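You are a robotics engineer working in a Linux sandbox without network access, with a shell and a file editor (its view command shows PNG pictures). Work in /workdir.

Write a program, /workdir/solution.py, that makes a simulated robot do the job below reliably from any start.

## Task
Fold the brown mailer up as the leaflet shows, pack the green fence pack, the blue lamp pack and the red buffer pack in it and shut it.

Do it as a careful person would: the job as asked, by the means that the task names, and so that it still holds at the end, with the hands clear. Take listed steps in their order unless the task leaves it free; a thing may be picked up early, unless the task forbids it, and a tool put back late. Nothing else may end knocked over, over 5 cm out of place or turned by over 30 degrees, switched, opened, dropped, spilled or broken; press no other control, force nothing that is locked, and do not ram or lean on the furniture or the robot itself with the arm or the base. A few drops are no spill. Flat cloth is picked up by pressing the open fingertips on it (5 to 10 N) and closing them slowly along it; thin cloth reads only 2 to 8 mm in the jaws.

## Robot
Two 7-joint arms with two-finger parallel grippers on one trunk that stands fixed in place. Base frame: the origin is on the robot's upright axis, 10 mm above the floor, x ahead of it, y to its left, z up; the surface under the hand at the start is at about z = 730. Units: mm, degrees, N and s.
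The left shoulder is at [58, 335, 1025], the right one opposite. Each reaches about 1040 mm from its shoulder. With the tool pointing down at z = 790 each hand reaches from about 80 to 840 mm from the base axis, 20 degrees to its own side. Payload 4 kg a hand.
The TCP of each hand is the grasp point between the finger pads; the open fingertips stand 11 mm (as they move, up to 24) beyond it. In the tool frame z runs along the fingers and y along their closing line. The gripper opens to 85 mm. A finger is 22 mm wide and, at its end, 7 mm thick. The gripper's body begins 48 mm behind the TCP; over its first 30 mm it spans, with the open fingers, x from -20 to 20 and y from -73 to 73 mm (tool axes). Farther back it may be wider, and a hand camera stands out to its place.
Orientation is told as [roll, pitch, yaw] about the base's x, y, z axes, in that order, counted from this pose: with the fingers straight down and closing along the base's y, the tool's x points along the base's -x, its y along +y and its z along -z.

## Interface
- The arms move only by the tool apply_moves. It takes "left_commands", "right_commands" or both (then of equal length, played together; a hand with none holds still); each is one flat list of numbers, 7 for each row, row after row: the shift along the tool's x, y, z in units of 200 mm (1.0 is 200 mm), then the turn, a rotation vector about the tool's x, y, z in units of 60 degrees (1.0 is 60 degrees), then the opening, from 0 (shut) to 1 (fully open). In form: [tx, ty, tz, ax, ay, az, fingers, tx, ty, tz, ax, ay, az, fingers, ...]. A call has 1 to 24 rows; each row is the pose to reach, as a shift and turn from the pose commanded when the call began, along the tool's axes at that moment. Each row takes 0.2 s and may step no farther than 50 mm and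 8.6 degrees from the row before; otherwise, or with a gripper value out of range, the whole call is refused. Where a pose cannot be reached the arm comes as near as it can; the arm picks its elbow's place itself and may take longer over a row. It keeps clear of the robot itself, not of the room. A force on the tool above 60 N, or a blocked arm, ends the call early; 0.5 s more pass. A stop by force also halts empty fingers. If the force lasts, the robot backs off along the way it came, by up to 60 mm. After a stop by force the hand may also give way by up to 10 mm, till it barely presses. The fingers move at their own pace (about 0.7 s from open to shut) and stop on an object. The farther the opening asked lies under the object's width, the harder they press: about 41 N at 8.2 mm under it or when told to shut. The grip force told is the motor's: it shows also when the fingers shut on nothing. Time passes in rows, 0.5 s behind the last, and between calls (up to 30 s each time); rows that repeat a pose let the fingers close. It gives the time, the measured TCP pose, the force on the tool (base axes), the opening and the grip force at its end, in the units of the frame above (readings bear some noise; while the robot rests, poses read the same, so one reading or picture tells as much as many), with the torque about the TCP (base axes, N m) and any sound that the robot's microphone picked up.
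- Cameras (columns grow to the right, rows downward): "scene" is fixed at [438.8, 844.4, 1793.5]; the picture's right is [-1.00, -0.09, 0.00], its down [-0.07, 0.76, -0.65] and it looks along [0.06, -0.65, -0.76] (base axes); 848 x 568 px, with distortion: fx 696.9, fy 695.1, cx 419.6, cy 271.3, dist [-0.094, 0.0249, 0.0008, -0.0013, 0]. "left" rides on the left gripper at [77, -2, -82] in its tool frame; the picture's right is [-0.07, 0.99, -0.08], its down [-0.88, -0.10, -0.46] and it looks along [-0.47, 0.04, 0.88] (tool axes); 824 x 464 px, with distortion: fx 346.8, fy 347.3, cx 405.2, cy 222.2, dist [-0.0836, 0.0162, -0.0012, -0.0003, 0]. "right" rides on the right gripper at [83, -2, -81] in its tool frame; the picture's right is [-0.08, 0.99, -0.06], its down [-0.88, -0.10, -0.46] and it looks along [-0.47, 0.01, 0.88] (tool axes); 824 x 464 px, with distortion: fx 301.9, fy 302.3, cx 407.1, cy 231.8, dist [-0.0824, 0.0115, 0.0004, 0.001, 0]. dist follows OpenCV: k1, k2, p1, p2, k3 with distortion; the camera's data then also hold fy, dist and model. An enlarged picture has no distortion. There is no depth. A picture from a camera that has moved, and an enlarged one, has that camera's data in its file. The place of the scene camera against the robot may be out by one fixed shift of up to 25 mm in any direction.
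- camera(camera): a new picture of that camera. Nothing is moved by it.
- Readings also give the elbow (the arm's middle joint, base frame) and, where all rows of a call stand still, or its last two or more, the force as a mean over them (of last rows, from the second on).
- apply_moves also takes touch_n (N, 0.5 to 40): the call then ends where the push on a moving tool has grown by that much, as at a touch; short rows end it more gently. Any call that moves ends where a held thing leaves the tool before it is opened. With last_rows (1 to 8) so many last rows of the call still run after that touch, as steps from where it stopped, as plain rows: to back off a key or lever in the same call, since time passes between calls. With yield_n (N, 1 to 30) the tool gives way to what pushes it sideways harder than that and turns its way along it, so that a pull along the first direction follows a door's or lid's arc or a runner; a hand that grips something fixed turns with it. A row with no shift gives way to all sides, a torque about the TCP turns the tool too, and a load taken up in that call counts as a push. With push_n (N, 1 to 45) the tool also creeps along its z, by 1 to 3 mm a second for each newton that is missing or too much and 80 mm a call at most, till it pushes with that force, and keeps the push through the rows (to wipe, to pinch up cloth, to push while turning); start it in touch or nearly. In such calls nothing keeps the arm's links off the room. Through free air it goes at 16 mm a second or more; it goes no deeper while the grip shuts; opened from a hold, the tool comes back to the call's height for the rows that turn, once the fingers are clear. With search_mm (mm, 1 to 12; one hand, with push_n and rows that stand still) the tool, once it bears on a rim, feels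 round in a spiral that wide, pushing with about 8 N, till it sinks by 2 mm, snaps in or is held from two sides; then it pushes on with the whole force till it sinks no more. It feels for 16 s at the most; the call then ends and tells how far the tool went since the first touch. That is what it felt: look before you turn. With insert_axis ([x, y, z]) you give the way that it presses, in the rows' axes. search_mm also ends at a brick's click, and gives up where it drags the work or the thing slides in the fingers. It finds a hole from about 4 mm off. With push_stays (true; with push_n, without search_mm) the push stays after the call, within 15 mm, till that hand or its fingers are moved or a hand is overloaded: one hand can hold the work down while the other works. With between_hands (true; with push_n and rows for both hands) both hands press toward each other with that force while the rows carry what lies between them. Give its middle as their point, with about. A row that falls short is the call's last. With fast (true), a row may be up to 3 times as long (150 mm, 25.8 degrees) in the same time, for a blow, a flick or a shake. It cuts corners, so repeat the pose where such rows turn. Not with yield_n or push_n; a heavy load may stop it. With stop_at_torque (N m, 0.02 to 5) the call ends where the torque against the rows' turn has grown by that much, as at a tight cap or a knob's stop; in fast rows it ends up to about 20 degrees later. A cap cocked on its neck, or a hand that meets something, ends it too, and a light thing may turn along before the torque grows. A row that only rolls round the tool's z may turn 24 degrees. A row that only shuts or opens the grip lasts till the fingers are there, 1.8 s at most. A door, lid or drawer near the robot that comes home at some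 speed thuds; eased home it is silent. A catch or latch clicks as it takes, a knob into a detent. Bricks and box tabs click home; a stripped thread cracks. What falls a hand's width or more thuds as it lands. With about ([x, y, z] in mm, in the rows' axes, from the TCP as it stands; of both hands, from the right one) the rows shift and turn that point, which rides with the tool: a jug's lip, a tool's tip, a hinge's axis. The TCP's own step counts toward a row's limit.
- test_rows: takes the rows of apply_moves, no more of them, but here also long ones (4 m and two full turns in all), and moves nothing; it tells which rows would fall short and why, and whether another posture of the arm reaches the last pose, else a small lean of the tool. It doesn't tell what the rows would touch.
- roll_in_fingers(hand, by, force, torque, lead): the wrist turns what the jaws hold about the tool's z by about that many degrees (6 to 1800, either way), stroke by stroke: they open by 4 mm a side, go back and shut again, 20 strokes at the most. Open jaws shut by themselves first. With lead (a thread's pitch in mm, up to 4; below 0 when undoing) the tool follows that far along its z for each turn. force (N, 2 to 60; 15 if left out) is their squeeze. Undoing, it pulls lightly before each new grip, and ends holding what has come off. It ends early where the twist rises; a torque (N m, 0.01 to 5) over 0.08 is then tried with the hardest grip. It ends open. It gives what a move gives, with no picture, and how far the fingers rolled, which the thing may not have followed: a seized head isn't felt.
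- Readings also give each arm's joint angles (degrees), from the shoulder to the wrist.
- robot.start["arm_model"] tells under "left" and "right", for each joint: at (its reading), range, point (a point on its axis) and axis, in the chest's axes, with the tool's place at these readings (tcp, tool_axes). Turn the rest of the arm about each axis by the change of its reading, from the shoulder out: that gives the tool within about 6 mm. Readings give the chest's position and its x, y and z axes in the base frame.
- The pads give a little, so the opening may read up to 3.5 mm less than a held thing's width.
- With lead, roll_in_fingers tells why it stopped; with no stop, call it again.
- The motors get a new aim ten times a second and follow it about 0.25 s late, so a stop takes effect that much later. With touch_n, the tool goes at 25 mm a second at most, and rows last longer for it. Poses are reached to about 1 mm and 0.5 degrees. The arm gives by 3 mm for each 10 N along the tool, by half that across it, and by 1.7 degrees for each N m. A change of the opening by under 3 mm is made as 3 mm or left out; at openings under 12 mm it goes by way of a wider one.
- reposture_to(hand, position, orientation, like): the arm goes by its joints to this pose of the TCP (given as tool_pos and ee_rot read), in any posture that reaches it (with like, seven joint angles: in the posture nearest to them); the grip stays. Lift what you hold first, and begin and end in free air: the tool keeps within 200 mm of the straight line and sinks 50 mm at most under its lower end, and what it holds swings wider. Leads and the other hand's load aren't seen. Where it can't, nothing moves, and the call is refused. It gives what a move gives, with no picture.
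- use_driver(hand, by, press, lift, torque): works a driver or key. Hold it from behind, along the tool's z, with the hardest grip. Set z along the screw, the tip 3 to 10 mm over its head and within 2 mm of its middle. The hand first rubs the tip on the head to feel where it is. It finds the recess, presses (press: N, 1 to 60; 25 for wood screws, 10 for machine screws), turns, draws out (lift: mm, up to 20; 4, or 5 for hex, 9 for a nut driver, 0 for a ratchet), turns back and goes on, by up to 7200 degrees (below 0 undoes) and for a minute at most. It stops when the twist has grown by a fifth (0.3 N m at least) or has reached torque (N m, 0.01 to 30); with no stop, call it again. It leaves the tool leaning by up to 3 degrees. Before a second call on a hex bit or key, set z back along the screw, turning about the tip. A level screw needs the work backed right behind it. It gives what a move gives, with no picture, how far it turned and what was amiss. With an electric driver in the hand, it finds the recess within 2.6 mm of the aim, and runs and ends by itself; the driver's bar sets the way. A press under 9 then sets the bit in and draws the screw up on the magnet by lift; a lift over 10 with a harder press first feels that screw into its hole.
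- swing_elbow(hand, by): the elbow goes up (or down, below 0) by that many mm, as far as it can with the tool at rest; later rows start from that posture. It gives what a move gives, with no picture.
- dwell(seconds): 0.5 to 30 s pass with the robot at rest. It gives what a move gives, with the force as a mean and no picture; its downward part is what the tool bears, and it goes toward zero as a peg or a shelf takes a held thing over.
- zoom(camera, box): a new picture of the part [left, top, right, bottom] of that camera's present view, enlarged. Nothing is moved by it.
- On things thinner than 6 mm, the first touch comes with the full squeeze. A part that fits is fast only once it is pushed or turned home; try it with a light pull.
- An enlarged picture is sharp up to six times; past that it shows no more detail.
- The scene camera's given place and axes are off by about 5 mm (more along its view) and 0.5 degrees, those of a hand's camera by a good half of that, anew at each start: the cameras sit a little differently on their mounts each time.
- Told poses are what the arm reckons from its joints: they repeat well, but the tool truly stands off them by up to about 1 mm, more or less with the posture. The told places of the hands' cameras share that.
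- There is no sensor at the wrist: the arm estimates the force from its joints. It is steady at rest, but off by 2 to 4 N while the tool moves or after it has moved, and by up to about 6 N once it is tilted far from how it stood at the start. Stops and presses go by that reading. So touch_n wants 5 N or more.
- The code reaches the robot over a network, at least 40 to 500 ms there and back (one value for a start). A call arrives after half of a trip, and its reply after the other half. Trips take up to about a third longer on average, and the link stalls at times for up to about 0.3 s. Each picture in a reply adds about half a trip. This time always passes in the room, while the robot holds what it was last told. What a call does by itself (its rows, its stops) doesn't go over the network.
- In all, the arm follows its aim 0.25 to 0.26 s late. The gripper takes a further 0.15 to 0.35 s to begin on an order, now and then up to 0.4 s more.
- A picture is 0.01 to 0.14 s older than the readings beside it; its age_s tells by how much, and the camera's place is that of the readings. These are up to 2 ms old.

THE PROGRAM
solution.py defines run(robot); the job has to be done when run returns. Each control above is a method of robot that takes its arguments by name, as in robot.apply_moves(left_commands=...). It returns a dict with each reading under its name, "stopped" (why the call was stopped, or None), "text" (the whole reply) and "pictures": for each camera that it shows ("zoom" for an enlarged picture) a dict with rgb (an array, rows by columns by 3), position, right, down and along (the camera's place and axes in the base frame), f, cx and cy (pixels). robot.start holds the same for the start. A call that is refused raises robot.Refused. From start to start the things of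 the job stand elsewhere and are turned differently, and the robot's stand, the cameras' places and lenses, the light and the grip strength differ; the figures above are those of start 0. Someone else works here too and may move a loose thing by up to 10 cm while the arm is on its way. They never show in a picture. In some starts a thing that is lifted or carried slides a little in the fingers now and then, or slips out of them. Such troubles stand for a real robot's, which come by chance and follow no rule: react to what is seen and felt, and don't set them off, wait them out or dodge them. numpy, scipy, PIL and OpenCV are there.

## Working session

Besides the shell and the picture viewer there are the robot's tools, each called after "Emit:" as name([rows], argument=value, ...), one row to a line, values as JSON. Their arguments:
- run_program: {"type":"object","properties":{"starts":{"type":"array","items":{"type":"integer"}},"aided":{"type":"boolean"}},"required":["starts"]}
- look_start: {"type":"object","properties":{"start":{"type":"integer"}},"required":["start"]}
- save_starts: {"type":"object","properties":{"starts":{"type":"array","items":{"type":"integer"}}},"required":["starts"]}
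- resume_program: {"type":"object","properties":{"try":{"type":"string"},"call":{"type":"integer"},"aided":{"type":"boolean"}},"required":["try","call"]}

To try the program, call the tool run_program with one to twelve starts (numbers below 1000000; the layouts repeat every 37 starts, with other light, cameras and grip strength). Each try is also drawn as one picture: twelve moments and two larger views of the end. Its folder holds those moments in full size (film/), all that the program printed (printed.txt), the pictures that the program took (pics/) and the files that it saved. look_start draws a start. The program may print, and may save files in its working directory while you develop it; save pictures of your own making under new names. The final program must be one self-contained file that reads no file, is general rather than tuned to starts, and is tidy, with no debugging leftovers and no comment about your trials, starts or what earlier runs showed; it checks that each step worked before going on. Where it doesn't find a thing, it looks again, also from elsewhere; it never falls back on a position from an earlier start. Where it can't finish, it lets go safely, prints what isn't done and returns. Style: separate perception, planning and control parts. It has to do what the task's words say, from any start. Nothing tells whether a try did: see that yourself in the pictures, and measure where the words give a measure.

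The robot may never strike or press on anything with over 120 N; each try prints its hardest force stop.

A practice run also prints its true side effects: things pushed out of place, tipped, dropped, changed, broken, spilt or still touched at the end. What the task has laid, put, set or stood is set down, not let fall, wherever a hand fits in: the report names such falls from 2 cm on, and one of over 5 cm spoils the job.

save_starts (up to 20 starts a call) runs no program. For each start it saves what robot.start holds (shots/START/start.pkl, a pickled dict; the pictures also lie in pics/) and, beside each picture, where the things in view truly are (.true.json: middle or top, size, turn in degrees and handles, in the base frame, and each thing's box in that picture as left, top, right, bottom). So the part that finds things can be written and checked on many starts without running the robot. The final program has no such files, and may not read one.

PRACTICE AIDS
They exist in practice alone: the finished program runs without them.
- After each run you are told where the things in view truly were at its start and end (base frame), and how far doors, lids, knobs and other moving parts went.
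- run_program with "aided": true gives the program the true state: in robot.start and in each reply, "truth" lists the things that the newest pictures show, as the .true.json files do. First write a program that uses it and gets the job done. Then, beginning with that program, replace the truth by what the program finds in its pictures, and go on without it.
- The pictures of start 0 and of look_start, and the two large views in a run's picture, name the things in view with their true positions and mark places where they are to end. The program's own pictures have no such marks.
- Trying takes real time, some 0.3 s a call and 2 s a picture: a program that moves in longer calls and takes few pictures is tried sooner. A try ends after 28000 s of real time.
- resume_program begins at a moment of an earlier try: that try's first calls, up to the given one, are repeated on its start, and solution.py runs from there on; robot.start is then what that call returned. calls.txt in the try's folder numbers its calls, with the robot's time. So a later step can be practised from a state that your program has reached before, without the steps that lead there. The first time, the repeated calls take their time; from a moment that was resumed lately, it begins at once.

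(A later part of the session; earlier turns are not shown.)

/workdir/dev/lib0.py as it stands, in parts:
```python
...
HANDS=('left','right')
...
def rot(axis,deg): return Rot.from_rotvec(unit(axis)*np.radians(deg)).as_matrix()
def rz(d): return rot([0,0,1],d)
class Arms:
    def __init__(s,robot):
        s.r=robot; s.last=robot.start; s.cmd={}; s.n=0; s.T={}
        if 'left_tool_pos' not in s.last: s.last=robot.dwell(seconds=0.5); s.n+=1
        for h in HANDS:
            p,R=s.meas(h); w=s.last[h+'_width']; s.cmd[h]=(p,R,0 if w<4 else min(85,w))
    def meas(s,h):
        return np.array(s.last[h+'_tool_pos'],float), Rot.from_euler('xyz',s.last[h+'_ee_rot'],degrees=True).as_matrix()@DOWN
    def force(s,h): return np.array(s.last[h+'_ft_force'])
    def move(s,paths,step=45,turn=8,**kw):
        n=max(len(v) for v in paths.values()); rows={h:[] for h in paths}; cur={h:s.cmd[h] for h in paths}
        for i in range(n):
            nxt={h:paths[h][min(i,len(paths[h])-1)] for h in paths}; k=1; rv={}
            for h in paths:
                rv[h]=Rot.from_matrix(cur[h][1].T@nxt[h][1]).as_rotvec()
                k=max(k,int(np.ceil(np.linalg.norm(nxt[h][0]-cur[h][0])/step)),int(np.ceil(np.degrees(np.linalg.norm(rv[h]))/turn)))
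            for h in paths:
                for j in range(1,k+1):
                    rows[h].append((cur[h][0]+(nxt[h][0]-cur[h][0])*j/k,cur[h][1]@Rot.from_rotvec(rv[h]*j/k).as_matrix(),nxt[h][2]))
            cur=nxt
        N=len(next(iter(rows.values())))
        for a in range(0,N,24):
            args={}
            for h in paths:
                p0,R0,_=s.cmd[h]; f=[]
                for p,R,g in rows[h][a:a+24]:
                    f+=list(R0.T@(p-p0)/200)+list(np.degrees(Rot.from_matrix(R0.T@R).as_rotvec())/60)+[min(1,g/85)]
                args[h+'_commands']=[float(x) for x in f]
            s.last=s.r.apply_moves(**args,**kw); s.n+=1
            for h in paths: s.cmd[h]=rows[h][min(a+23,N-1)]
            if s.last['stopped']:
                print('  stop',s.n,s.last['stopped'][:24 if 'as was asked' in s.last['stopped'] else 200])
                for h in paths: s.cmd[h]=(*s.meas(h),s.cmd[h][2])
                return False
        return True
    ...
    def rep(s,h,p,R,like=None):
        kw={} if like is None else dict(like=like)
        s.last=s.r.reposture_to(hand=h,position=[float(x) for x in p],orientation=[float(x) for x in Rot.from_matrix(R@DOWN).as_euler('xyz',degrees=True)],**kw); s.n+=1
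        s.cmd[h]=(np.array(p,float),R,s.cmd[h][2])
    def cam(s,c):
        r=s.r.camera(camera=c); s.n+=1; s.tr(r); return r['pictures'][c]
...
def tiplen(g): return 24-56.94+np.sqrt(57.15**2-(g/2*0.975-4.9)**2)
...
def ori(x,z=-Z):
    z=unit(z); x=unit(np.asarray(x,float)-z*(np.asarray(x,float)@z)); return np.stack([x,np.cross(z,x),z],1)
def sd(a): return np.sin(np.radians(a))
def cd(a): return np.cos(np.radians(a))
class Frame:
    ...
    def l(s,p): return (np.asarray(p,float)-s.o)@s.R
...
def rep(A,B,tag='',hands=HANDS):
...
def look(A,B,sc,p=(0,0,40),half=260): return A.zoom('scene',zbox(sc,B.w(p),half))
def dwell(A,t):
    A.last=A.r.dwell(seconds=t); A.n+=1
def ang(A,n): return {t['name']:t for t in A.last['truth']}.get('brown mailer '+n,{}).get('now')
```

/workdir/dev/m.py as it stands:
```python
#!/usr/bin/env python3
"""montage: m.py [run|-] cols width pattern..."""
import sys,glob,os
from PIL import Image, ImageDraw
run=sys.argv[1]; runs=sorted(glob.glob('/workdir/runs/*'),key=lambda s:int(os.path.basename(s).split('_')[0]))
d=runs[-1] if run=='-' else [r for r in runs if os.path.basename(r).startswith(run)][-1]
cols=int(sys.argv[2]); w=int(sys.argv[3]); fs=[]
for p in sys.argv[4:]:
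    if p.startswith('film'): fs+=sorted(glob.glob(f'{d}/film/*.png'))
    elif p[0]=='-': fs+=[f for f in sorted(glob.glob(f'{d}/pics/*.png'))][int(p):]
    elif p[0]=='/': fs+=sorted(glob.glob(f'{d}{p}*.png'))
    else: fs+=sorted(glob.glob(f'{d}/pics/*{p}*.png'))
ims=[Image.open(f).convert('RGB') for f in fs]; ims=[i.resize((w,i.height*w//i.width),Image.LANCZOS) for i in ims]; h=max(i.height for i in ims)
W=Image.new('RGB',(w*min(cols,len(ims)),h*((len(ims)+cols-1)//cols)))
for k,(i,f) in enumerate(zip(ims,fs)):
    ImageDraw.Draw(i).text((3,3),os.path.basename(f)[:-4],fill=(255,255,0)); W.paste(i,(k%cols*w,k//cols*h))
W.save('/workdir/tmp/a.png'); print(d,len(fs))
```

View /workdir/tmp/a.png

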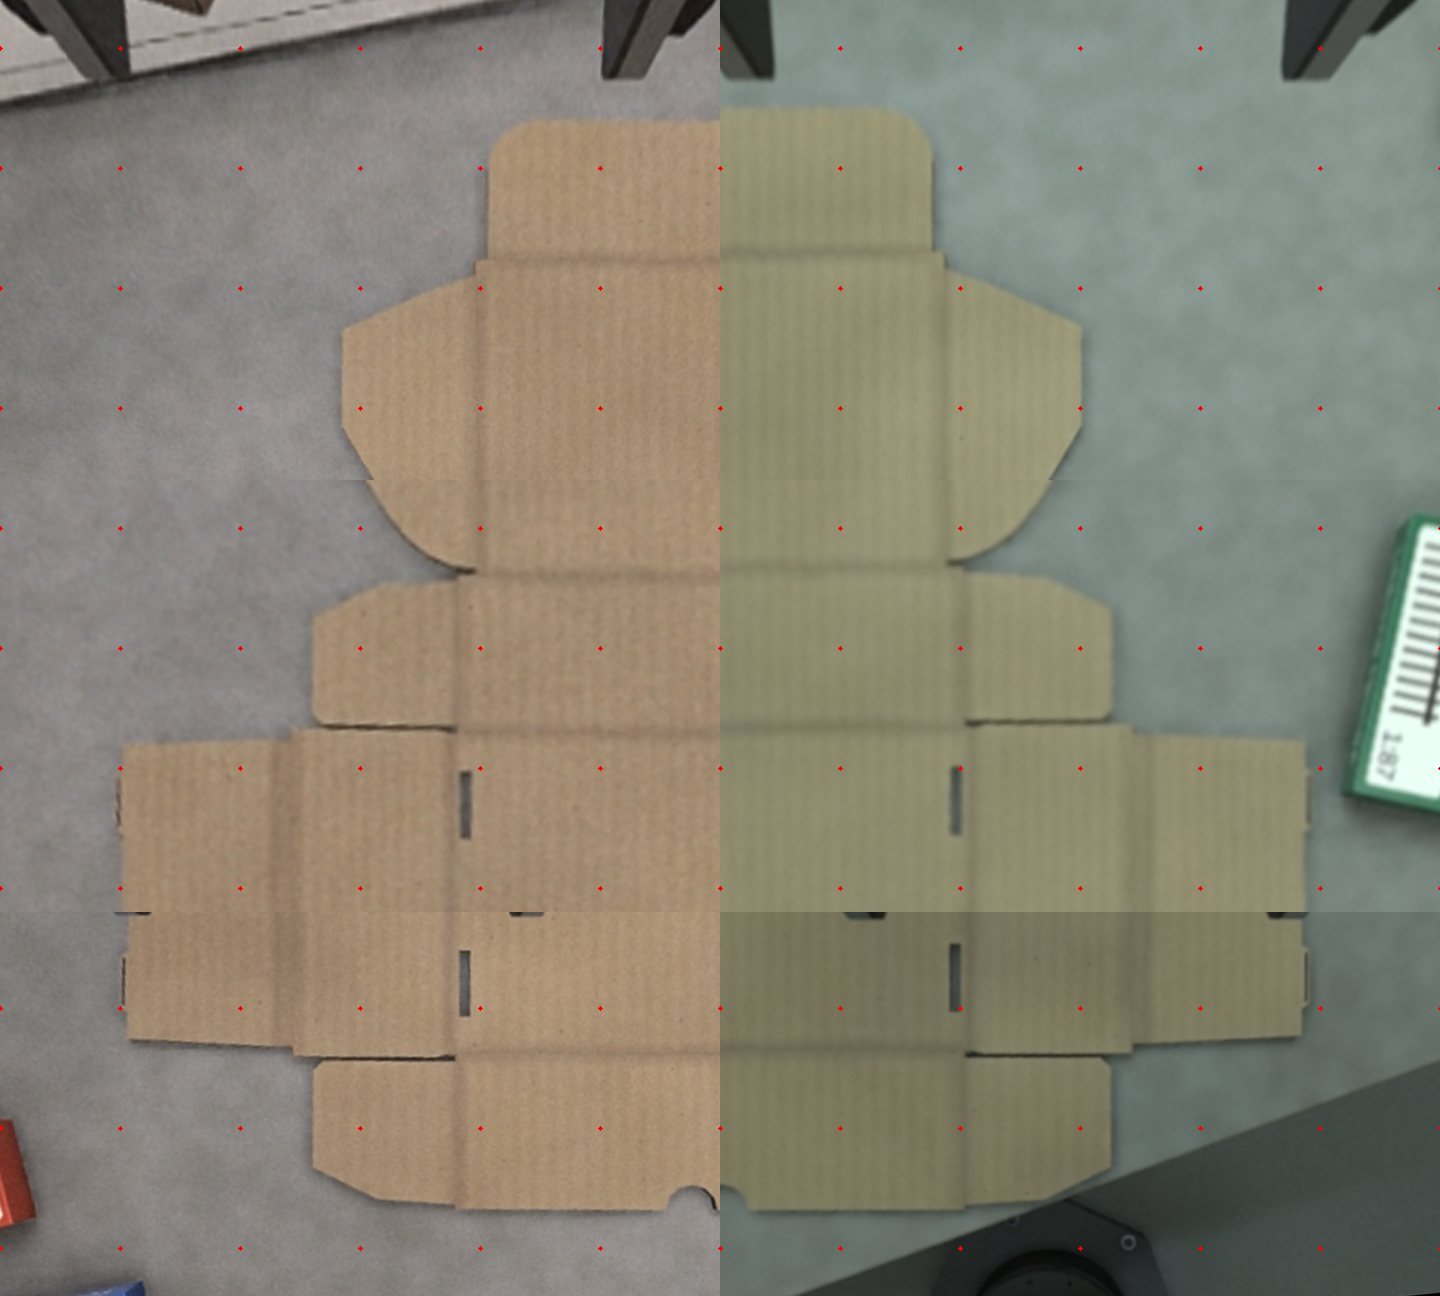

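```bash
cd /workdir
python3 - <<'E'
s=open('dev/lib0.py').read()
s=s.replace("""            if s.last['stopped']:
""","""            if not s.last['stopped']:
                with open('log.txt','a') as fo:
                    for h in HANDS: fo.write(repr([h,s.cmd[h][0].tolist(),s.cmd[h][1].tolist(),s.meas(h)[0].tolist(),s.meas(h)[1].tolist(),*[np.array(s.last[h+k]).tolist() for k in ('_ft_force','_ft_torque','_joint angles')]])+'\\n')
            else:
""")
open('dev/lib0.py','w').write(s)
E
cat > dev/e.py <<'E'
def hold(A,B,h,p,R,g,N=25):
    P=B.pose; p=np.array(p,float)
    A.move({h:[P(p+[0,0,12],R,g)]}); f0=A.force(h)
    A.move({h:[P(p,R,g),P(p-[0,0,N*.55],R,g)]},step=4)
    f=A.force(h)-f0; c=A.cmd[h]
    A.move({h:[(c[0]+[f[0]*.35,f[1]*.35,(f[2]-N)*.5],c[1],c[2])]}); rep(A,B,'hold',[h])
def run(robot):
    A=Arms(robot); sc=robot.start['pictures']['scene']; B=Frame([515,-13,741.5],-103); L,W,H=211,134,67
    P=B.pose; RL=ori(V-.01*U); R=ori(-V); u=30; ve=-W/2-H; off=np.array([-11.,0,0])
    A.move({'right':[P([200,ve-20,150],R),P([u,ve-20,100],R)],'left':[P([-150,0,150],ori(U),85),P([-100,0,100],ori(V),85)]})
    A.move({'right':[P([u,ve-20,8],R)],'left':[P([u,0,40],ori(V),85)]}); rep(A,B); A.cam('scene')
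    hold(A,B,'left',[u,0,3],ori(V),85)
    push=7; g=0
    A.move({'right':[P([u,ve+d,-1],R,g,off) for d in (-6,-3,0,3,push)]}); rep(A,B); s=''
    for a in (4,12,20,30,40,50,60,70):
        A.move({'right':[P([u,-W/2-(H-push)*cd(a),(H-push)*sd(a)],rot(U,max(0,a-30)/2)@R,g,off)]},step=2)
        p,RR=A.meas('right'); c=B.l(p+RR@(off+[0,0,tiplen(g)])); th=ang(A,'front wall'); f=A.force('right')@B.R
        s+=f" {th:.0f}:{(c[1]+W/2)*sd(th)+(c[2]-1.5)*cd(th):.1f}({f[1]:.0f},{f[2]:.0f})"
    print(s)
    A.move({'right':[P([u,ve-25,80],R,g,off)]}); rep(A,B,'rel'); look(A,B,sc)
    th=ang(A,'front wall')
    if th<30: return
    A.move({'left':[P([u,0,40],ori(V),85),P([-200,0,140],ori(V),85)]})
    def G(a,r,g): return P([u,-W/2-r*cd(a),1.5+r*sd(a)],rot(U,90-a)@ori(-U),g)
    A.move({'right':[G(th,H+40,30),G(th,H+10,30),G(th,H-30,30)]}); A.move({'right':[G(th,H-30,0)]}); rep(A,B,'pinch'); A.cam('scene')
    for a1 in (90,110,120):
        A.move({'right':[G(th,H-30,0)]})
        A.move({'right':[G(a,H-30,0) for a in np.linspace(th,a1,8)]}); rep(A,B,f'{a1}',['right']); print(A.last['right_ft_torque']@B.R*10,A.last['right_width'])
        th=a1-20
        A.move({'right':[G(a,H-30,0) for a in np.linspace(a1,th,4)]}); A.move({'right':[G(th,H-30,30)]}); rep(A,B,'rel',['right']); th=ang(A,'front wall')
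        if th>88: break
    dwell(A,20); rep(A,B,'20s',[]); look(A,B,sc)
E
cat dev/lib0.py dev/e.py > solution.py
```

```text
(no output)
```

Emit:
run_program(starts=[19], aided=true)

```text
start 19: the program ran to its end; ended at 27 s after 17 calls; force stops 0; side effects: parcel is still touched; picture: runs/013_start19/film.png
truly, at the start (base frame, mm): brown mailer middle [515.0, -13.0, 743.0], turned -103.0 degrees; green fence pack middle [534.0, -325.0, 749.0], turned 155.0 degrees; brown mailer inside top [519.0, -14.0, 744.0], turned -103.0 degrees; blue lamp pack middle [382.0, 306.0, 750.0], turned 89.0 degrees; red buffer pack middle [464.0, 337.0, 749.0], turned -88.0 degrees; brown mailer left inner wall middle [563.0, 195.0, 743.0], turned to 0.0 degrees (shut 90.0, open 0.0); brown mailer left front ear middle [448.0, 139.0, 743.0], turned to -0.0 degrees (shut 90.0, open 0.0); brown mailer left wall top middle [555.0, 160.0, 743.0], turned to 0.0 degrees (shut 90.0, open 0.0); brown mailer left outer wall middle [546.0, 123.0, 743.0], turned to 0.0 degrees (shut 90.0, open 0.0); blue plug middle [546.0, 464.0, 748.0], turned 102.0 degrees; brown mailer right outer wall middle [484.0, -149.0, 743.0], turned to 0.0 degrees (shut 90.0, open 0.0); brown mailer right wall top middle [475.0, -185.0, 743.0], turned to 0.0 degrees (shut 90.0, open 0.0); brown mailer right front ear middle [388.0, -119.0, 743.0], turned to -0.0 degrees (shut 90.0, open 0.0); brown mailer right inner wall middle [467.0, -220.0, 743.0], turned to 0.0 degrees (shut 90.0, open 0.0); brown mailer left back ear middle [641.0, 94.0, 743.0], turned to 0.0 degrees (shut 90.0, open 0.0); yellow plug middle [578.0, 486.0, 748.0], turned 103.0 degrees
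truly, at the end (base frame, mm): brown mailer middle [518.0, -14.0, 743.0], turned -103.0 degrees; green fence pack middle [534.0, -325.0, 749.0], turned 155.0 degrees; brown mailer inside top [522.0, -15.0, 744.0], turned -103.0 degrees; blue lamp pack middle [382.0, 306.0, 750.0], turned 89.0 degrees; red buffer pack middle [464.0, 337.0, 749.0], turned -88.0 degrees; brown mailer front wall middle [420.0, 8.0, 743.0], turned to 0.6 degrees (shut 90.0, open 0.0); brown mailer back wall middle [616.0, -36.0, 743.0], turned to 0.0 degrees (shut 90.0, open 0.0); brown mailer right outer wall middle [487.0, -150.0, 743.0], turned to 0.0 degrees (shut 90.0, open 0.0); brown mailer right back ear middle [586.0, -165.0, 743.0], turned to 0.0 degrees (shut 90.0, open 0.0); brown mailer right front ear middle [392.0, -121.0, 743.0], turned to 0.0 degrees (shut 90.0, open 0.0); brown mailer right wall top middle [479.0, -186.0, 743.0], turned to -0.0 degrees (shut 90.0, open 0.0); brown mailer left outer wall middle [549.0, 122.0, 743.0], turned to 0.0 degrees (shut 90.0, open 0.0); brown mailer right inner wall middle [471.0, -222.0, 743.0], turned to -0.0 degrees (shut 90.0, open 0.0); brown mailer left front ear middle [450.0, 137.0, 743.0], turned to 0.0 degrees (shut 90.0, open 0.0); brown mailer left back ear middle [644.0, 93.0, 743.0], turned to 0.0 degrees (shut 90.0, open 0.0); brown mailer lid middle [713.0, -58.0, 743.0], turned to -0.0 degrees (shut 90.0, open 0.0)
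truly, parts that move: brown mailer left inner wall turns from 90 (shut) to 0 (open) degrees: 0 at the start, 0 to 0 on the way, 0 at the end; brown mailer left front ear turns from 90 (shut) to 0 (open) degrees: -0 at the start, -0 to -0 on the way, 0 at the end; brown mailer left wall top turns from 90 (shut) to 0 (open) degrees: 0 at the start, 0 to 0 on the way, 0 at the end; brown mailer left outer wall turns from 90 (shut) to 0 (open) degrees: 0 at the start, 0 to 0 on the way, 0 at the end; brown mailer right outer wall turns from 90 (shut) to 0 (open) degrees: 0 at the start, 0 to 0 on the way, 0 at the end; brown mailer right wall top turns from 90 (shut) to 0 (open) degrees: 0 at the start, 0 to 0 on the way, -0 at the end; brown mailer right front ear turns from 90 (shut) to 0 (open) degrees: -0 at the start, -0 to -0 on the way, 0 at the end; brown mailer right inner wall turns from 90 (shut) to 0 (open) degrees: 0 at the start, 0 to 0 on the way, -0 at the end
2 : L[30. 0. 39.4] f[ 1 0 -3] R[ 29.7 -153.7 7.7] f[0 2 0] box[0 0 2]0/0
6 hold: L[30.4 0.8 2.1] f[-2 -4 21] box[0 0 2]0/0
7 : L[30.4 2.3 2.1] f[-1 -3 19] R[ 30. -143.5 0. ] f[ 0 -8 2] box[0 2 2]0/0
 3:-1.4(-5,-0) 1:10.9(0,1) 1:10.8(0,1) 1:10.8(0,1) 1:19.9(1,-1) 1:27.7(1,1) 1:33.8(1,0) 1:37.9(2,-0)
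16 rel: L[30.2 3.4 1.7] f[ 0 -3 19] R[ 29.7 -159.3 56.9] f[-1 1 0] box[0 3 2]0/0
```

```bash
cd /workdir && sed -n '/^def hold/,/^def run/p' dev/e.py | head -n -1 >> dev/lib0.py && cat > dev/e.py <<'E'
def run(robot):
    A=Arms(robot); sc=robot.start['pictures']['scene']; B=Frame([515,-13,741.5],-103); L,W,H=211,134,67
    P=B.pose; R=ori(-V); u=30; ve=-W/2-H
    A.move({'right':[P([200,ve-20,150],R),P([u,ve-20,100],R)],'left':[P([-150,0,150],ori(U),85),P([-100,0,100],ori(V),85)]})
    A.move({'right':[P([u,ve-20,8],R)],'left':[P([u,0,40],ori(V),85)]}); A.cam('scene')
    hold(A,B,'left',[u,0,3],ori(V),85,38)
    for name,R,g,off in [('side',ori(-V),0,(-11,0,0)),('side4',rot(U,4)@ori(-V),0,(-11,0,0)),('side-6',rot(U,-6)@ori(-V),0,(-11,0,0)),('back',ori(-U),0,(0,7,0)),('back7',rot(U,7)@ori(-U),0,(0,7,0)),('inner0',ori(-U),20,(0,-10,0)),('inner12',rot(U,12)@ori(-U),30,(0,-15,0))]:
        if name=='inner0': continue
        off=np.array(off,float)
        if 'side' not in name: off*=np.sign(R[1,1])
        A.move({'right':[P([u,ve-25,30],R,g,off),P([u,ve-10,5],R,g,off)]}); f0=A.force('right')@B.R
        push=6; z0=-1.5+(1.5 if name[-1] in '472' else 0)
        A.move({'right':[P([u,ve+d,z0],R,g,off) for d in (-6,-3,0,3,push)]})
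        F=lambda: f0-A.force('right')@B.R
        for k in range(2):
            push+=(12-F()[1])*.65; A.move({'right':[P([u,ve+push,z0],R,g,off)]},step=2)
        rep(A,B,f'{name} p{push:.1f}',['right']); s=''
        for a,dp in ((4,0),(10,0),(16,0),(16,1),(16,2),(16,3),(16,4),(16,5),(16,6),(16,7)):
            A.move({'right':[P([u,-W/2-(H-push+dp)*cd(a),(H-push+dp)*sd(a)],R,g,off)]},step=2)
            p,RR=A.meas('right'); c=B.l(p+RR@(off+[0,0,tiplen(g)])); th=ang(A,'front wall'); f=F()
            s+=f" {th:.0f}:{(c[1]+W/2)*sd(th)+(c[2]-1.5)*cd(th):.1f}({f[1]*cd(th)-f[2]*sd(th):.1f},{f[1]*sd(th)+f[2]*cd(th):.1f})"
            if a>4 and th<3: break
        print('    ',s)
        A.move({'right':[P([u,ve-25,40],R,g,off)]})
        R0=ori(R[:,0]*[1,1,0]); A.move({'right':[P([u,ve-25,40],R0),P([u,ve+5,40],R0),P([u,ve+5,10],R0),P([u,ve+5,0],R0),P([u,ve+5,0],R0),P([u,ve+5,0],R0),P([u,ve+5,40],R0)]},step=15); print('     flat',ang(A,'front wall'))
E
cat dev/lib0.py dev/e.py > solution.py
```

```text
(no output)
```

Emit:
run_program(starts=[19], aided=true)

```text
start 19: the program ran to its end; ended at 86 s after 56 calls; force stops 0; side effects: parcel is still touched; picture: runs/014_start19/film.png
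truly, at the start (base frame, mm): brown mailer middle [515.0, -13.0, 743.0], turned -103.0 degrees; green fence pack middle [534.0, -325.0, 749.0], turned 155.0 degrees; brown mailer inside top [519.0, -14.0, 744.0], turned -103.0 degrees; blue lamp pack middle [382.0, 306.0, 750.0], turned 89.0 degrees; red buffer pack middle [464.0, 337.0, 749.0], turned -88.0 degrees; brown mailer left inner wall middle [563.0, 195.0, 743.0], turned to 0.0 degrees (shut 90.0, open 0.0); brown mailer left front ear middle [448.0, 139.0, 743.0], turned to -0.0 degrees (shut 90.0, open 0.0); brown mailer left wall top middle [555.0, 160.0, 743.0], turned to 0.0 degrees (shut 90.0, open 0.0); brown mailer left outer wall middle [546.0, 123.0, 743.0], turned to 0.0 degrees (shut 90.0, open 0.0); blue plug middle [546.0, 464.0, 748.0], turned 102.0 degrees; brown mailer right outer wall middle [484.0, -149.0, 743.0], turned to 0.0 degrees (shut 90.0, open 0.0); brown mailer right wall top middle [475.0, -185.0, 743.0], turned to 0.0 degrees (shut 90.0, open 0.0); brown mailer right front ear middle [388.0, -119.0, 743.0], turned to -0.0 degrees (shut 90.0, open 0.0); brown mailer right inner wall middle [467.0, -220.0, 743.0], turned to 0.0 degrees (shut 90.0, open 0.0); brown mailer left back ear middle [641.0, 94.0, 743.0], turned to 0.0 degrees (shut 90.0, open 0.0); yellow plug middle [578.0, 486.0, 748.0], turned 103.0 degrees
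truly, at the end (base frame, mm): brown mailer middle [517.0, -14.0, 743.0], turned -103.0 degrees; green fence pack middle [534.0, -325.0, 749.0], turned 155.0 degrees; brown mailer inside top [522.0, -15.0, 744.0], turned -103.0 degrees; blue lamp pack middle [382.0, 306.0, 750.0], turned 89.0 degrees; red buffer pack middle [464.0, 337.0, 749.0], turned -88.0 degrees; brown mailer front wall middle [419.0, 8.0, 743.0], turned to 0.0 degrees (shut 90.0, open 0.0); brown mailer back wall middle [616.0, -36.0, 743.0], turned to 0.0 degrees (shut 90.0, open 0.0); brown mailer right outer wall middle [487.0, -150.0, 743.0], turned to 0.0 degrees (shut 90.0, open 0.0); brown mailer right front ear middle [391.0, -121.0, 743.0], turned to 0.0 degrees (shut 90.0, open 0.0); brown mailer right back ear middle [585.0, -165.0, 743.0], turned to 0.0 degrees (shut 90.0, open 0.0); brown mailer right wall top middle [478.0, -186.0, 743.0], turned to -0.0 degrees (shut 90.0, open 0.0); brown mailer left outer wall middle [548.0, 122.0, 743.0], turned to 0.0 degrees (shut 90.0, open 0.0); brown mailer left front ear middle [450.0, 137.0, 743.0], turned to 0.0 degrees (shut 90.0, open 0.0); brown mailer right inner wall middle [470.0, -222.0, 743.0], turned to -0.0 degrees (shut 90.0, open 0.0); brown mailer left back ear middle [644.0, 93.0, 743.0], turned to 0.0 degrees (shut 90.0, open 0.0); brown mailer lid middle [712.0, -58.0, 743.0], turned to -0.0 degrees (shut 90.0, open 0.0)
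truly, parts that move: brown mailer left inner wall turns from 90 (shut) to 0 (open) degrees: 0 at the start, 0 to 0 on the way, 0 at the end; brown mailer left front ear turns from 90 (shut) to 0 (open) degrees: -0 at the start, -0 to -0 on the way, 0 at the end; brown mailer left wall top turns from 90 (shut) to 0 (open) degrees: 0 at the start, 0 to 0 on the way, 0 at the end; brown mailer left outer wall turns from 90 (shut) to 0 (open) degrees: 0 at the start, 0 to 0 on the way, 0 at the end; brown mailer right outer wall turns from 90 (shut) to 0 (open) degrees: 0 at the start, 0 to 0 on the way, 0 at the end; brown mailer right wall top turns from 90 (shut) to 0 (open) degrees: 0 at the start, 0 to 0 on the way, -0 at the end; brown mailer right front ear turns from 90 (shut) to 0 (open) degrees: -0 at the start, -0 to -0 on the way, 0 at the end; brown mailer right inner wall turns from 90 (shut) to 0 (open) degrees: 0 at the start, 0 to 0 on the way, -0 at the end
6 hold: L[30.4 0.8 1.9] f[-3 -7 35] box[0 0 2]0/0
10 side p9.2: R[ 29.9 -144.1 -0.2] f[ 0 -12 6] box[0 1 2]0/0
      2:-1.6(10.4,0.4) 7:-1.5(7.5,2.1) 10:-1.1(9.0,2.2) 0:13.0(0.3,-0.4)
     flat 0.0
20 side4 p15.6: R[ 28.3 -159.8 0.3] f[ 1 -3 8] box[1 2 2]0/0
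      0:0.0(-0.2,2.1) 0:5.4(-0.5,1.2)
     flat 0.0
28 side-6 p15.5: R[ 28.3 -160.2 0.9] f[ 1 -4 9] box[1 2 2]0/0
      0:-0.7(0.8,0.2) 0:0.6(0.2,0.4)
     flat 0.0
36 back p8.3: R[ 27.4 -168.4 -0.5] f[ -1 -11 22] box[1 2 2]0/0
      0:-2.0(2.9,-1.3) 0:1.9(-3.2,5.6)
     flat 0.0
44 back7 p9.0: R[ 27.1 -167.5 -0.2] f[ 2 -10 20] box[1 2 2]0/0
      0:-0.7(2.6,-2.5) 0:0.4(-1.9,9.7)
     flat 0.0
52 inner12 p8.3: R[ 27.4 -146.5 3.5] f[ 0 -12 19] box[1 2 2]0/0
      0:-0.7(4.5,-2.3) 0:1.7(-2.4,7.0)
     flat 0.0
```

```bash
cd /workdir && cat >> dev/lib0.py <<'E'
def extra(r): return [l for l in r['text'].split('\n') if not l.startswith(('t:','left_','right_','chest')) and 'joints allow' not in l]
def test(A,paths):
    args={}
    for h in paths:
        p0,R0,_=A.cmd[h]; f=[]
        for p,R,g in paths[h]: f+=list(R0.T@(p-p0)/200)+list(np.degrees(Rot.from_matrix(R0.T@R).as_rotvec())/60)+[min(1,g/85)]
        args[h+'_commands']=[float(x) for x in f]
    A.n+=1; return A.r.test_rows(**args)
E
cat > dev/e.py <<'E'
def run(robot):
    A=Arms(robot); sc=robot.start['pictures']['scene']; B=Frame([515,-13,741.5],-103); L,W,H=211,134,67
    P=B.pose; R=ori(-V); u=30; ve=-W/2-H
    A.move({'right':[P([200,ve-20,150],R),P([u,ve-60,100],R)],'left':[P([-150,0,150],ori(U),85),P([-100,0,100],ori(V),85)]})
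    A.move({'left':[P([u,0,100],ori(V),85)]})
    r=test(A,{'right':[P([u,v,100],R) for v in range(-180,-100,10)]}); print(r)
    A.move({'right':[P([u,-110,100],R)]},step=10); rep(A,B); print(extra(A.last),A.last['left_joint angles'],A.last['right_joint angles'],A.last['right_ee_rot']); A.cam('scene')
    A.move({'right':[P([u,-200,100],R),P([200,-200,100],R),P([200,0,100],R)]})
    for RL,gl,RR,gr in [(ori(V),85,R,0),(ori(-V),0,R,0),(ori(U),0,ori(-U),0),(ori(V),0,ori(V),0),(ori(-U),0,ori(U),0)]:
        A.move({'left':[P([-150,0,100],A.cmd['left'][1]@np.eye(3) if 0 else B.R.T@A.cmd['left'][1],gl)],'right':[P([200,0,100],B.R.T@A.cmd['right'][1],gr)]})
        if gl==0 and RL[1,0]<-.5: A.move({'left':[P([-150,0,100],ori(U),gl)]})
        A.move({'left':[P([-150,0,100],RL,gl),P([-50,0,100],RL,gl)],'right':[P([200,0,100],RR,gr)]})
        r=test(A,{'right':[P([v,0,100],RR,gr) for v in range(200,20,-10)]}); print(r['text'][:200])
        A.move({'right':[P([50,0,100],RR,gr)]},step=10); rep(A,B); print(extra(A.last))
E
cat dev/lib0.py dev/e.py > solution.py
```

```text
(no output)
```

Emit:
run_program(starts=[19], aided=true)

```text
start 19: the program ran to its end; ended at 58 s after 27 calls; force stops 0; side effects: none; picture: runs/015_start19/film.png
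truly, at the start (base frame, mm): brown mailer middle [515.0, -13.0, 743.0], turned -103.0 degrees; green fence pack middle [534.0, -325.0, 749.0], turned 155.0 degrees; brown mailer inside top [519.0, -14.0, 744.0], turned -103.0 degrees; blue lamp pack middle [382.0, 306.0, 750.0], turned 89.0 degrees; red buffer pack middle [464.0, 337.0, 749.0], turned -88.0 degrees; brown mailer left inner wall middle [563.0, 195.0, 743.0], turned to 0.0 degrees (shut 90.0, open 0.0); brown mailer left front ear middle [448.0, 139.0, 743.0], turned to -0.0 degrees (shut 90.0, open 0.0); brown mailer left wall top middle [555.0, 160.0, 743.0], turned to 0.0 degrees (shut 90.0, open 0.0); brown mailer left outer wall middle [546.0, 123.0, 743.0], turned to 0.0 degrees (shut 90.0, open 0.0); blue plug middle [546.0, 464.0, 748.0], turned 102.0 degrees; brown mailer right outer wall middle [484.0, -149.0, 743.0], turned to 0.0 degrees (shut 90.0, open 0.0); brown mailer right wall top middle [475.0, -185.0, 743.0], turned to 0.0 degrees (shut 90.0, open 0.0); brown mailer right front ear middle [388.0, -119.0, 743.0], turned to -0.0 degrees (shut 90.0, open 0.0); brown mailer right inner wall middle [467.0, -220.0, 743.0], turned to 0.0 degrees (shut 90.0, open 0.0); brown mailer left back ear middle [641.0, 94.0, 743.0], turned to 0.0 degrees (shut 90.0, open 0.0); yellow plug middle [578.0, 486.0, 748.0], turned 103.0 degrees
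truly, at the end (base frame, mm): brown mailer middle [515.0, -13.0, 743.0], turned -103.0 degrees; green fence pack middle [534.0, -325.0, 749.0], turned 155.0 degrees; brown mailer inside top [519.0, -14.0, 744.0], turned -103.0 degrees; blue lamp pack middle [382.0, 306.0, 750.0], turned 89.0 degrees; red buffer pack middle [464.0, 337.0, 749.0], turned -88.0 degrees; brown mailer front wall middle [417.0, 10.0, 743.0], turned to 0.0 degrees (shut 90.0, open 0.0); brown mailer left outer wall middle [546.0, 123.0, 743.0], turned to 0.0 degrees (shut 90.0, open 0.0); brown mailer right front ear middle [388.0, -119.0, 743.0], turned to -0.0 degrees (shut 90.0, open 0.0); brown mailer right outer wall middle [484.0, -149.0, 743.0], turned to 0.0 degrees (shut 90.0, open 0.0); brown mailer back wall middle [613.0, -35.0, 743.0], turned to -0.0 degrees (shut 90.0, open 0.0); brown mailer left wall top middle [555.0, 160.0, 743.0], turned to 0.0 degrees (shut 90.0, open 0.0); brown mailer left back ear middle [641.0, 94.0, 743.0], turned to 0.0 degrees (shut 90.0, open 0.0); brown mailer left front ear middle [448.0, 139.0, 743.0], turned to -0.0 degrees (shut 90.0, open 0.0); brown mailer right wall top middle [475.0, -185.0, 743.0], turned to 0.0 degrees (shut 90.0, open 0.0); brown mailer left inner wall middle [563.0, 195.0, 743.0], turned to 0.0 degrees (shut 90.0, open 0.0); brown mailer right inner wall middle [467.0, -220.0, 743.0], turned to 0.0 degrees (shut 90.0, open 0.0)
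truly, parts that move: brown mailer left inner wall turns from 90 (shut) to 0 (open) degrees: 0 at the start, 0 to 0 on the way, 0 at the end; brown mailer left front ear turns from 90 (shut) to 0 (open) degrees: -0 at the start, -0 to -0 on the way, -0 at the end; brown mailer left wall top turns from 90 (shut) to 0 (open) degrees: 0 at the start, 0 to 0 on the way, 0 at the end; brown mailer left outer wall turns from 90 (shut) to 0 (open) degrees: 0 at the start, 0 to 0 on the way, 0 at the end; brown mailer right outer wall turns from 90 (shut) to 0 (open) degrees: 0 at the start, 0 to 0 on the way, 0 at the end; brown mailer right wall top turns from 90 (shut) to 0 (open) degrees: 0 at the start, 0 to 0 on the way, 0 at the end; brown mailer right front ear turns from 90 (shut) to 0 (open) degrees: -0 at the start, -0 to -0 on the way, -0 at the end; brown mailer right inner wall turns from 90 (shut) to 0 (open) degrees: 0 at the start, 0 to 0 on the way, 0 at the end
0], 'handles': [[574.0, -186.0, 743.0]], 'moves': 'turns', 'axis': [-0.97, 0.22, 0.0], 'pivot': [591.0, -135.0, 743.0], 'now': 0.0, 'shut_open': [90.0, 0.0]}, {'name': 'brown mailer right front ear', 'centre': [388.0, -119.0, 743.0], 'handles': [[386.0, -143.0, 743.0]], 'moves': 'turns', 'axis': [-0.97, 0.22, 0.0], 'pivot': [393.0, -90.0, 743.0], 'now': -0.0, 'shut_open': [90.0, 0.0]}, {'name': 'brown mailer right wall top', 'centre': [475.0, -185.0, 743.0], 'moves': 'turns', 'axis': [-0.97, 0.22, 0.0], 'pivot': [476.0, -181.0, 743.0], 'now': 0.0, 'shut_open': [90.0, 0.0]}, {'name': 'brown mailer left outer wall', 'centre': [546.0, 123.0, 743.0], 'moves': 'turns', 'axis': [0.97, -0.22, 0.0], 'pivot': [539.0, 90.0, 743.0], 'now': 0.0, 'shut_open': [90.0, 0.0]}, {'name': 'brown mailer right inner wall',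 'centre': [467.0, -220.0, 743.0], 'handles': [[461.0, -245.0, 743.0]], 'moves': 'turns', 'axis': [-0.97, 0.22, 0.0], 'pivot': [474.0, -188.0, 743.0], 'now': 0.0, 'shut_open': [90.0, 0.0]}, {'name': 'brown mailer left back ear', 'centre': [641.0, 94.0, 743.0], 'handles': [[644.0, 118.0, 743.0]], 'moves': 'turns', 'axis': [0.97, -0.22, 0.0], 'pivot': [637.0, 64.0, 743.0], 'now': 0.0, 'shut_open': [90.0, 0.0]}, {'name': 'brown mailer left front ear', 'centre': [448.0, 139.0, 743.0], 'handles': [[456.0, 161.0, 743.0]], 'moves': 'turns', 'axis': [0.97, -0.22, 0.0], 'pivot': [439.0, 110.0, 743.0], 'now': -0.0, 'shut_open': [90.0, 0.0]}, {'name': 'brown mailer lid', 'centre': [710.0, -58.0, 743.0], 'moves': 'turns', 'axis': [-0.22, -0.97, 0.0], 'pivot': [646.0, -43.0, 743.0], 'now': 0.0, 'shut_open': [90.0, 0.0]}], 'pictures': {}}
4 : L[ 29.6 0.1 100. ] f[-1 -1 -1] R[ 30. -165.7 99.6] f[-1 1 -1] box[0 0 2]0/0
['right hand out of reach, approached as far as the arm can: row 4 (row 4: the arm would meet the other arm; short by 9.0 mm and 0.0 degrees)'] [42.9, 46.6, 6.4, 72.5, -5.3, 61.0, -22.8] [36.5, 30.8, -17.2, 103.8, 11.9, 47.3, 107.7] [-0.1, 0.0, -12.8]
every row is in reach
10 : L[-50. 0.3 99.6] f[ 0 1 -1] R[ 49.5 -56.1 100.3] f[0 1 0] box[0 0 2]0/0
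[]
every row is in reach
15 : L[-50.2 0.1 100. ] f[-1 0 -1] R[ 49.5 -56.3 100.1] f[ 0 1 -1] box[0 0 2]0/0
[]
every row is in reach
19 : L[-62.5 4. 100.9] f[-23 -1 -1] R[ 58.3 -53.4 100.7] f[22 0 0] box[0 0 2]0/0
[]
every row is in reach
23 : L[-50.5 -0.1 100. ] f[-1 1 -3] R[ 49.5 -56.7 100.4] f[1 2 0] box[0 0 2]0/0
[]
every row is in reach
27 : L[-50. 0.2 100. ] f[1 0 1] R[ 50. -56.5 100.1] f[0 1 0] box[0 0 2]0/0
[]
```

```bash
cd /workdir && dev/m.py - 4 424 film
```

```text
/workdir/runs/015_start19 12
```

View /workdir/tmp/a.png

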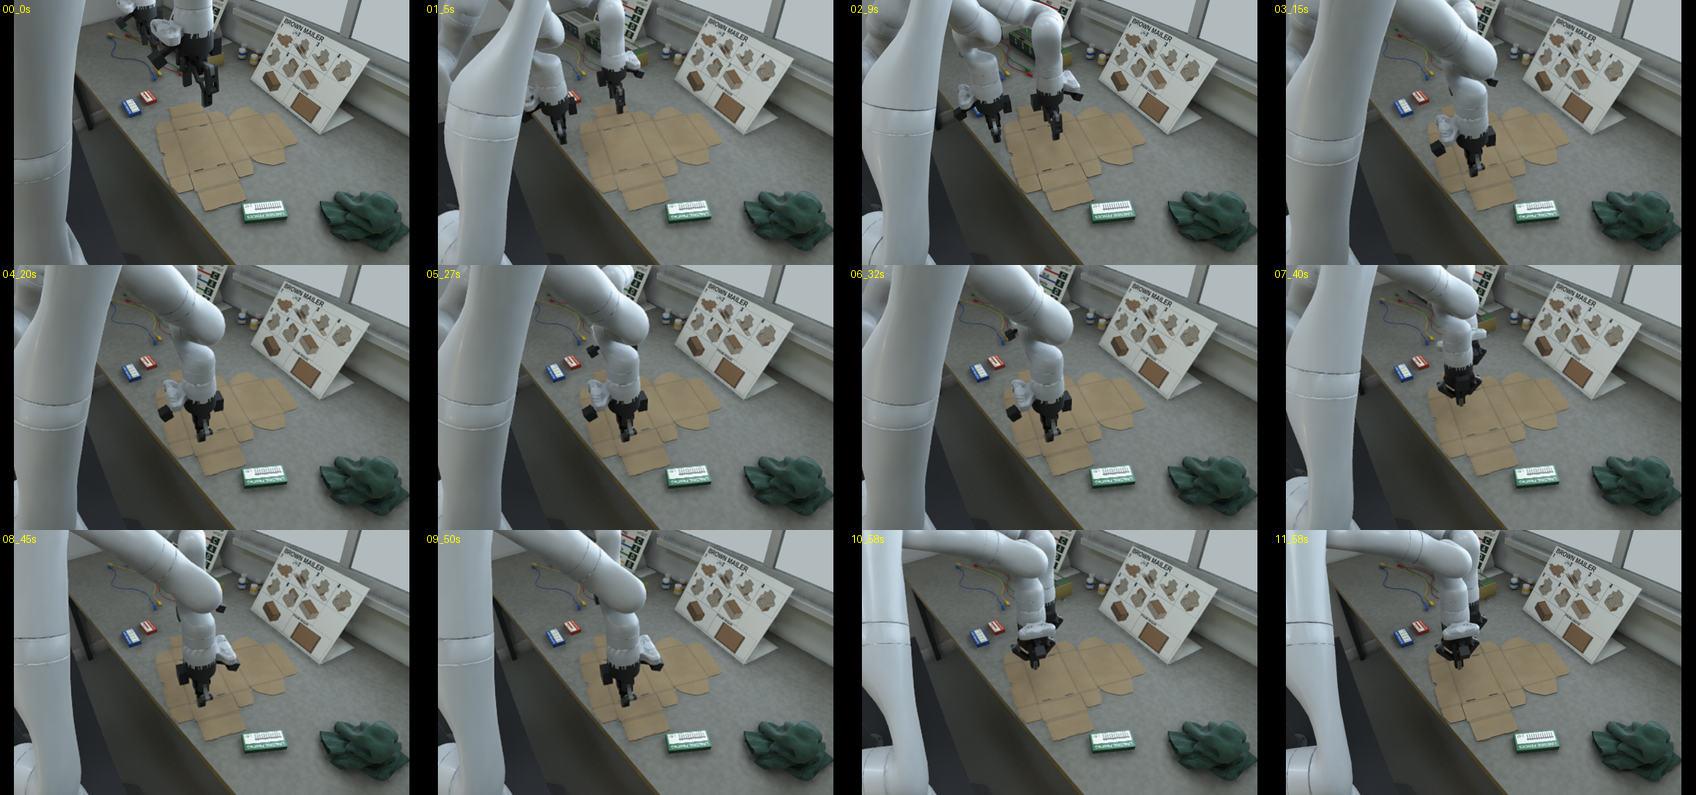

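```bash
cd /workdir
python3 - <<'E'
s=open('dev/lib0.py').read()
s=s.replace("""            if not s.last['stopped']:
""","""            for l in extra(s.last):
                if not s.last['stopped'] or s.last['stopped'] not in l: print('  !',s.n,l.replace('out of reach, approached as far as the arm can','OOR')[:170])
            for h in paths:
                if h+' hand out of reach' in s.last['text'] and (np.linalg.norm(s.meas(h)[0]-s.cmd[h][0])>3 or np.abs(s.meas(h)[1]-s.cmd[h][1]).max()>.04): raise Short()
            if not s.last['stopped']:
""")
s=s.replace("class Arms:","class Short(Exception): pass\nclass Arms:")
open('dev/lib0.py','w').write(s)
s=open('dev/e.py').read()
s=s.replace("P([-100,0,100],ori(V),85)","P([-100,0,100],RL,85)").replace("ori(V),85","RL,85").replace("u=30;","u=30; RL=rot(V,-25)@ori(U);").replace("[u,0,","[u,10,")
open('dev/e.py','w').write(s)
E
cat > dev/mk <<'E'
#!/bin/bash
cd /workdir; cat dev/lib0.py dev/e.py > solution.py
cat >> solution.py <<'X'
_run=run
def run(robot):
    try: _run(robot)
    except Short: print('SHORT')
X
python3 -c "import solution"
E
chmod +x dev/mk; dev/mk
```

```text
(no output)
```

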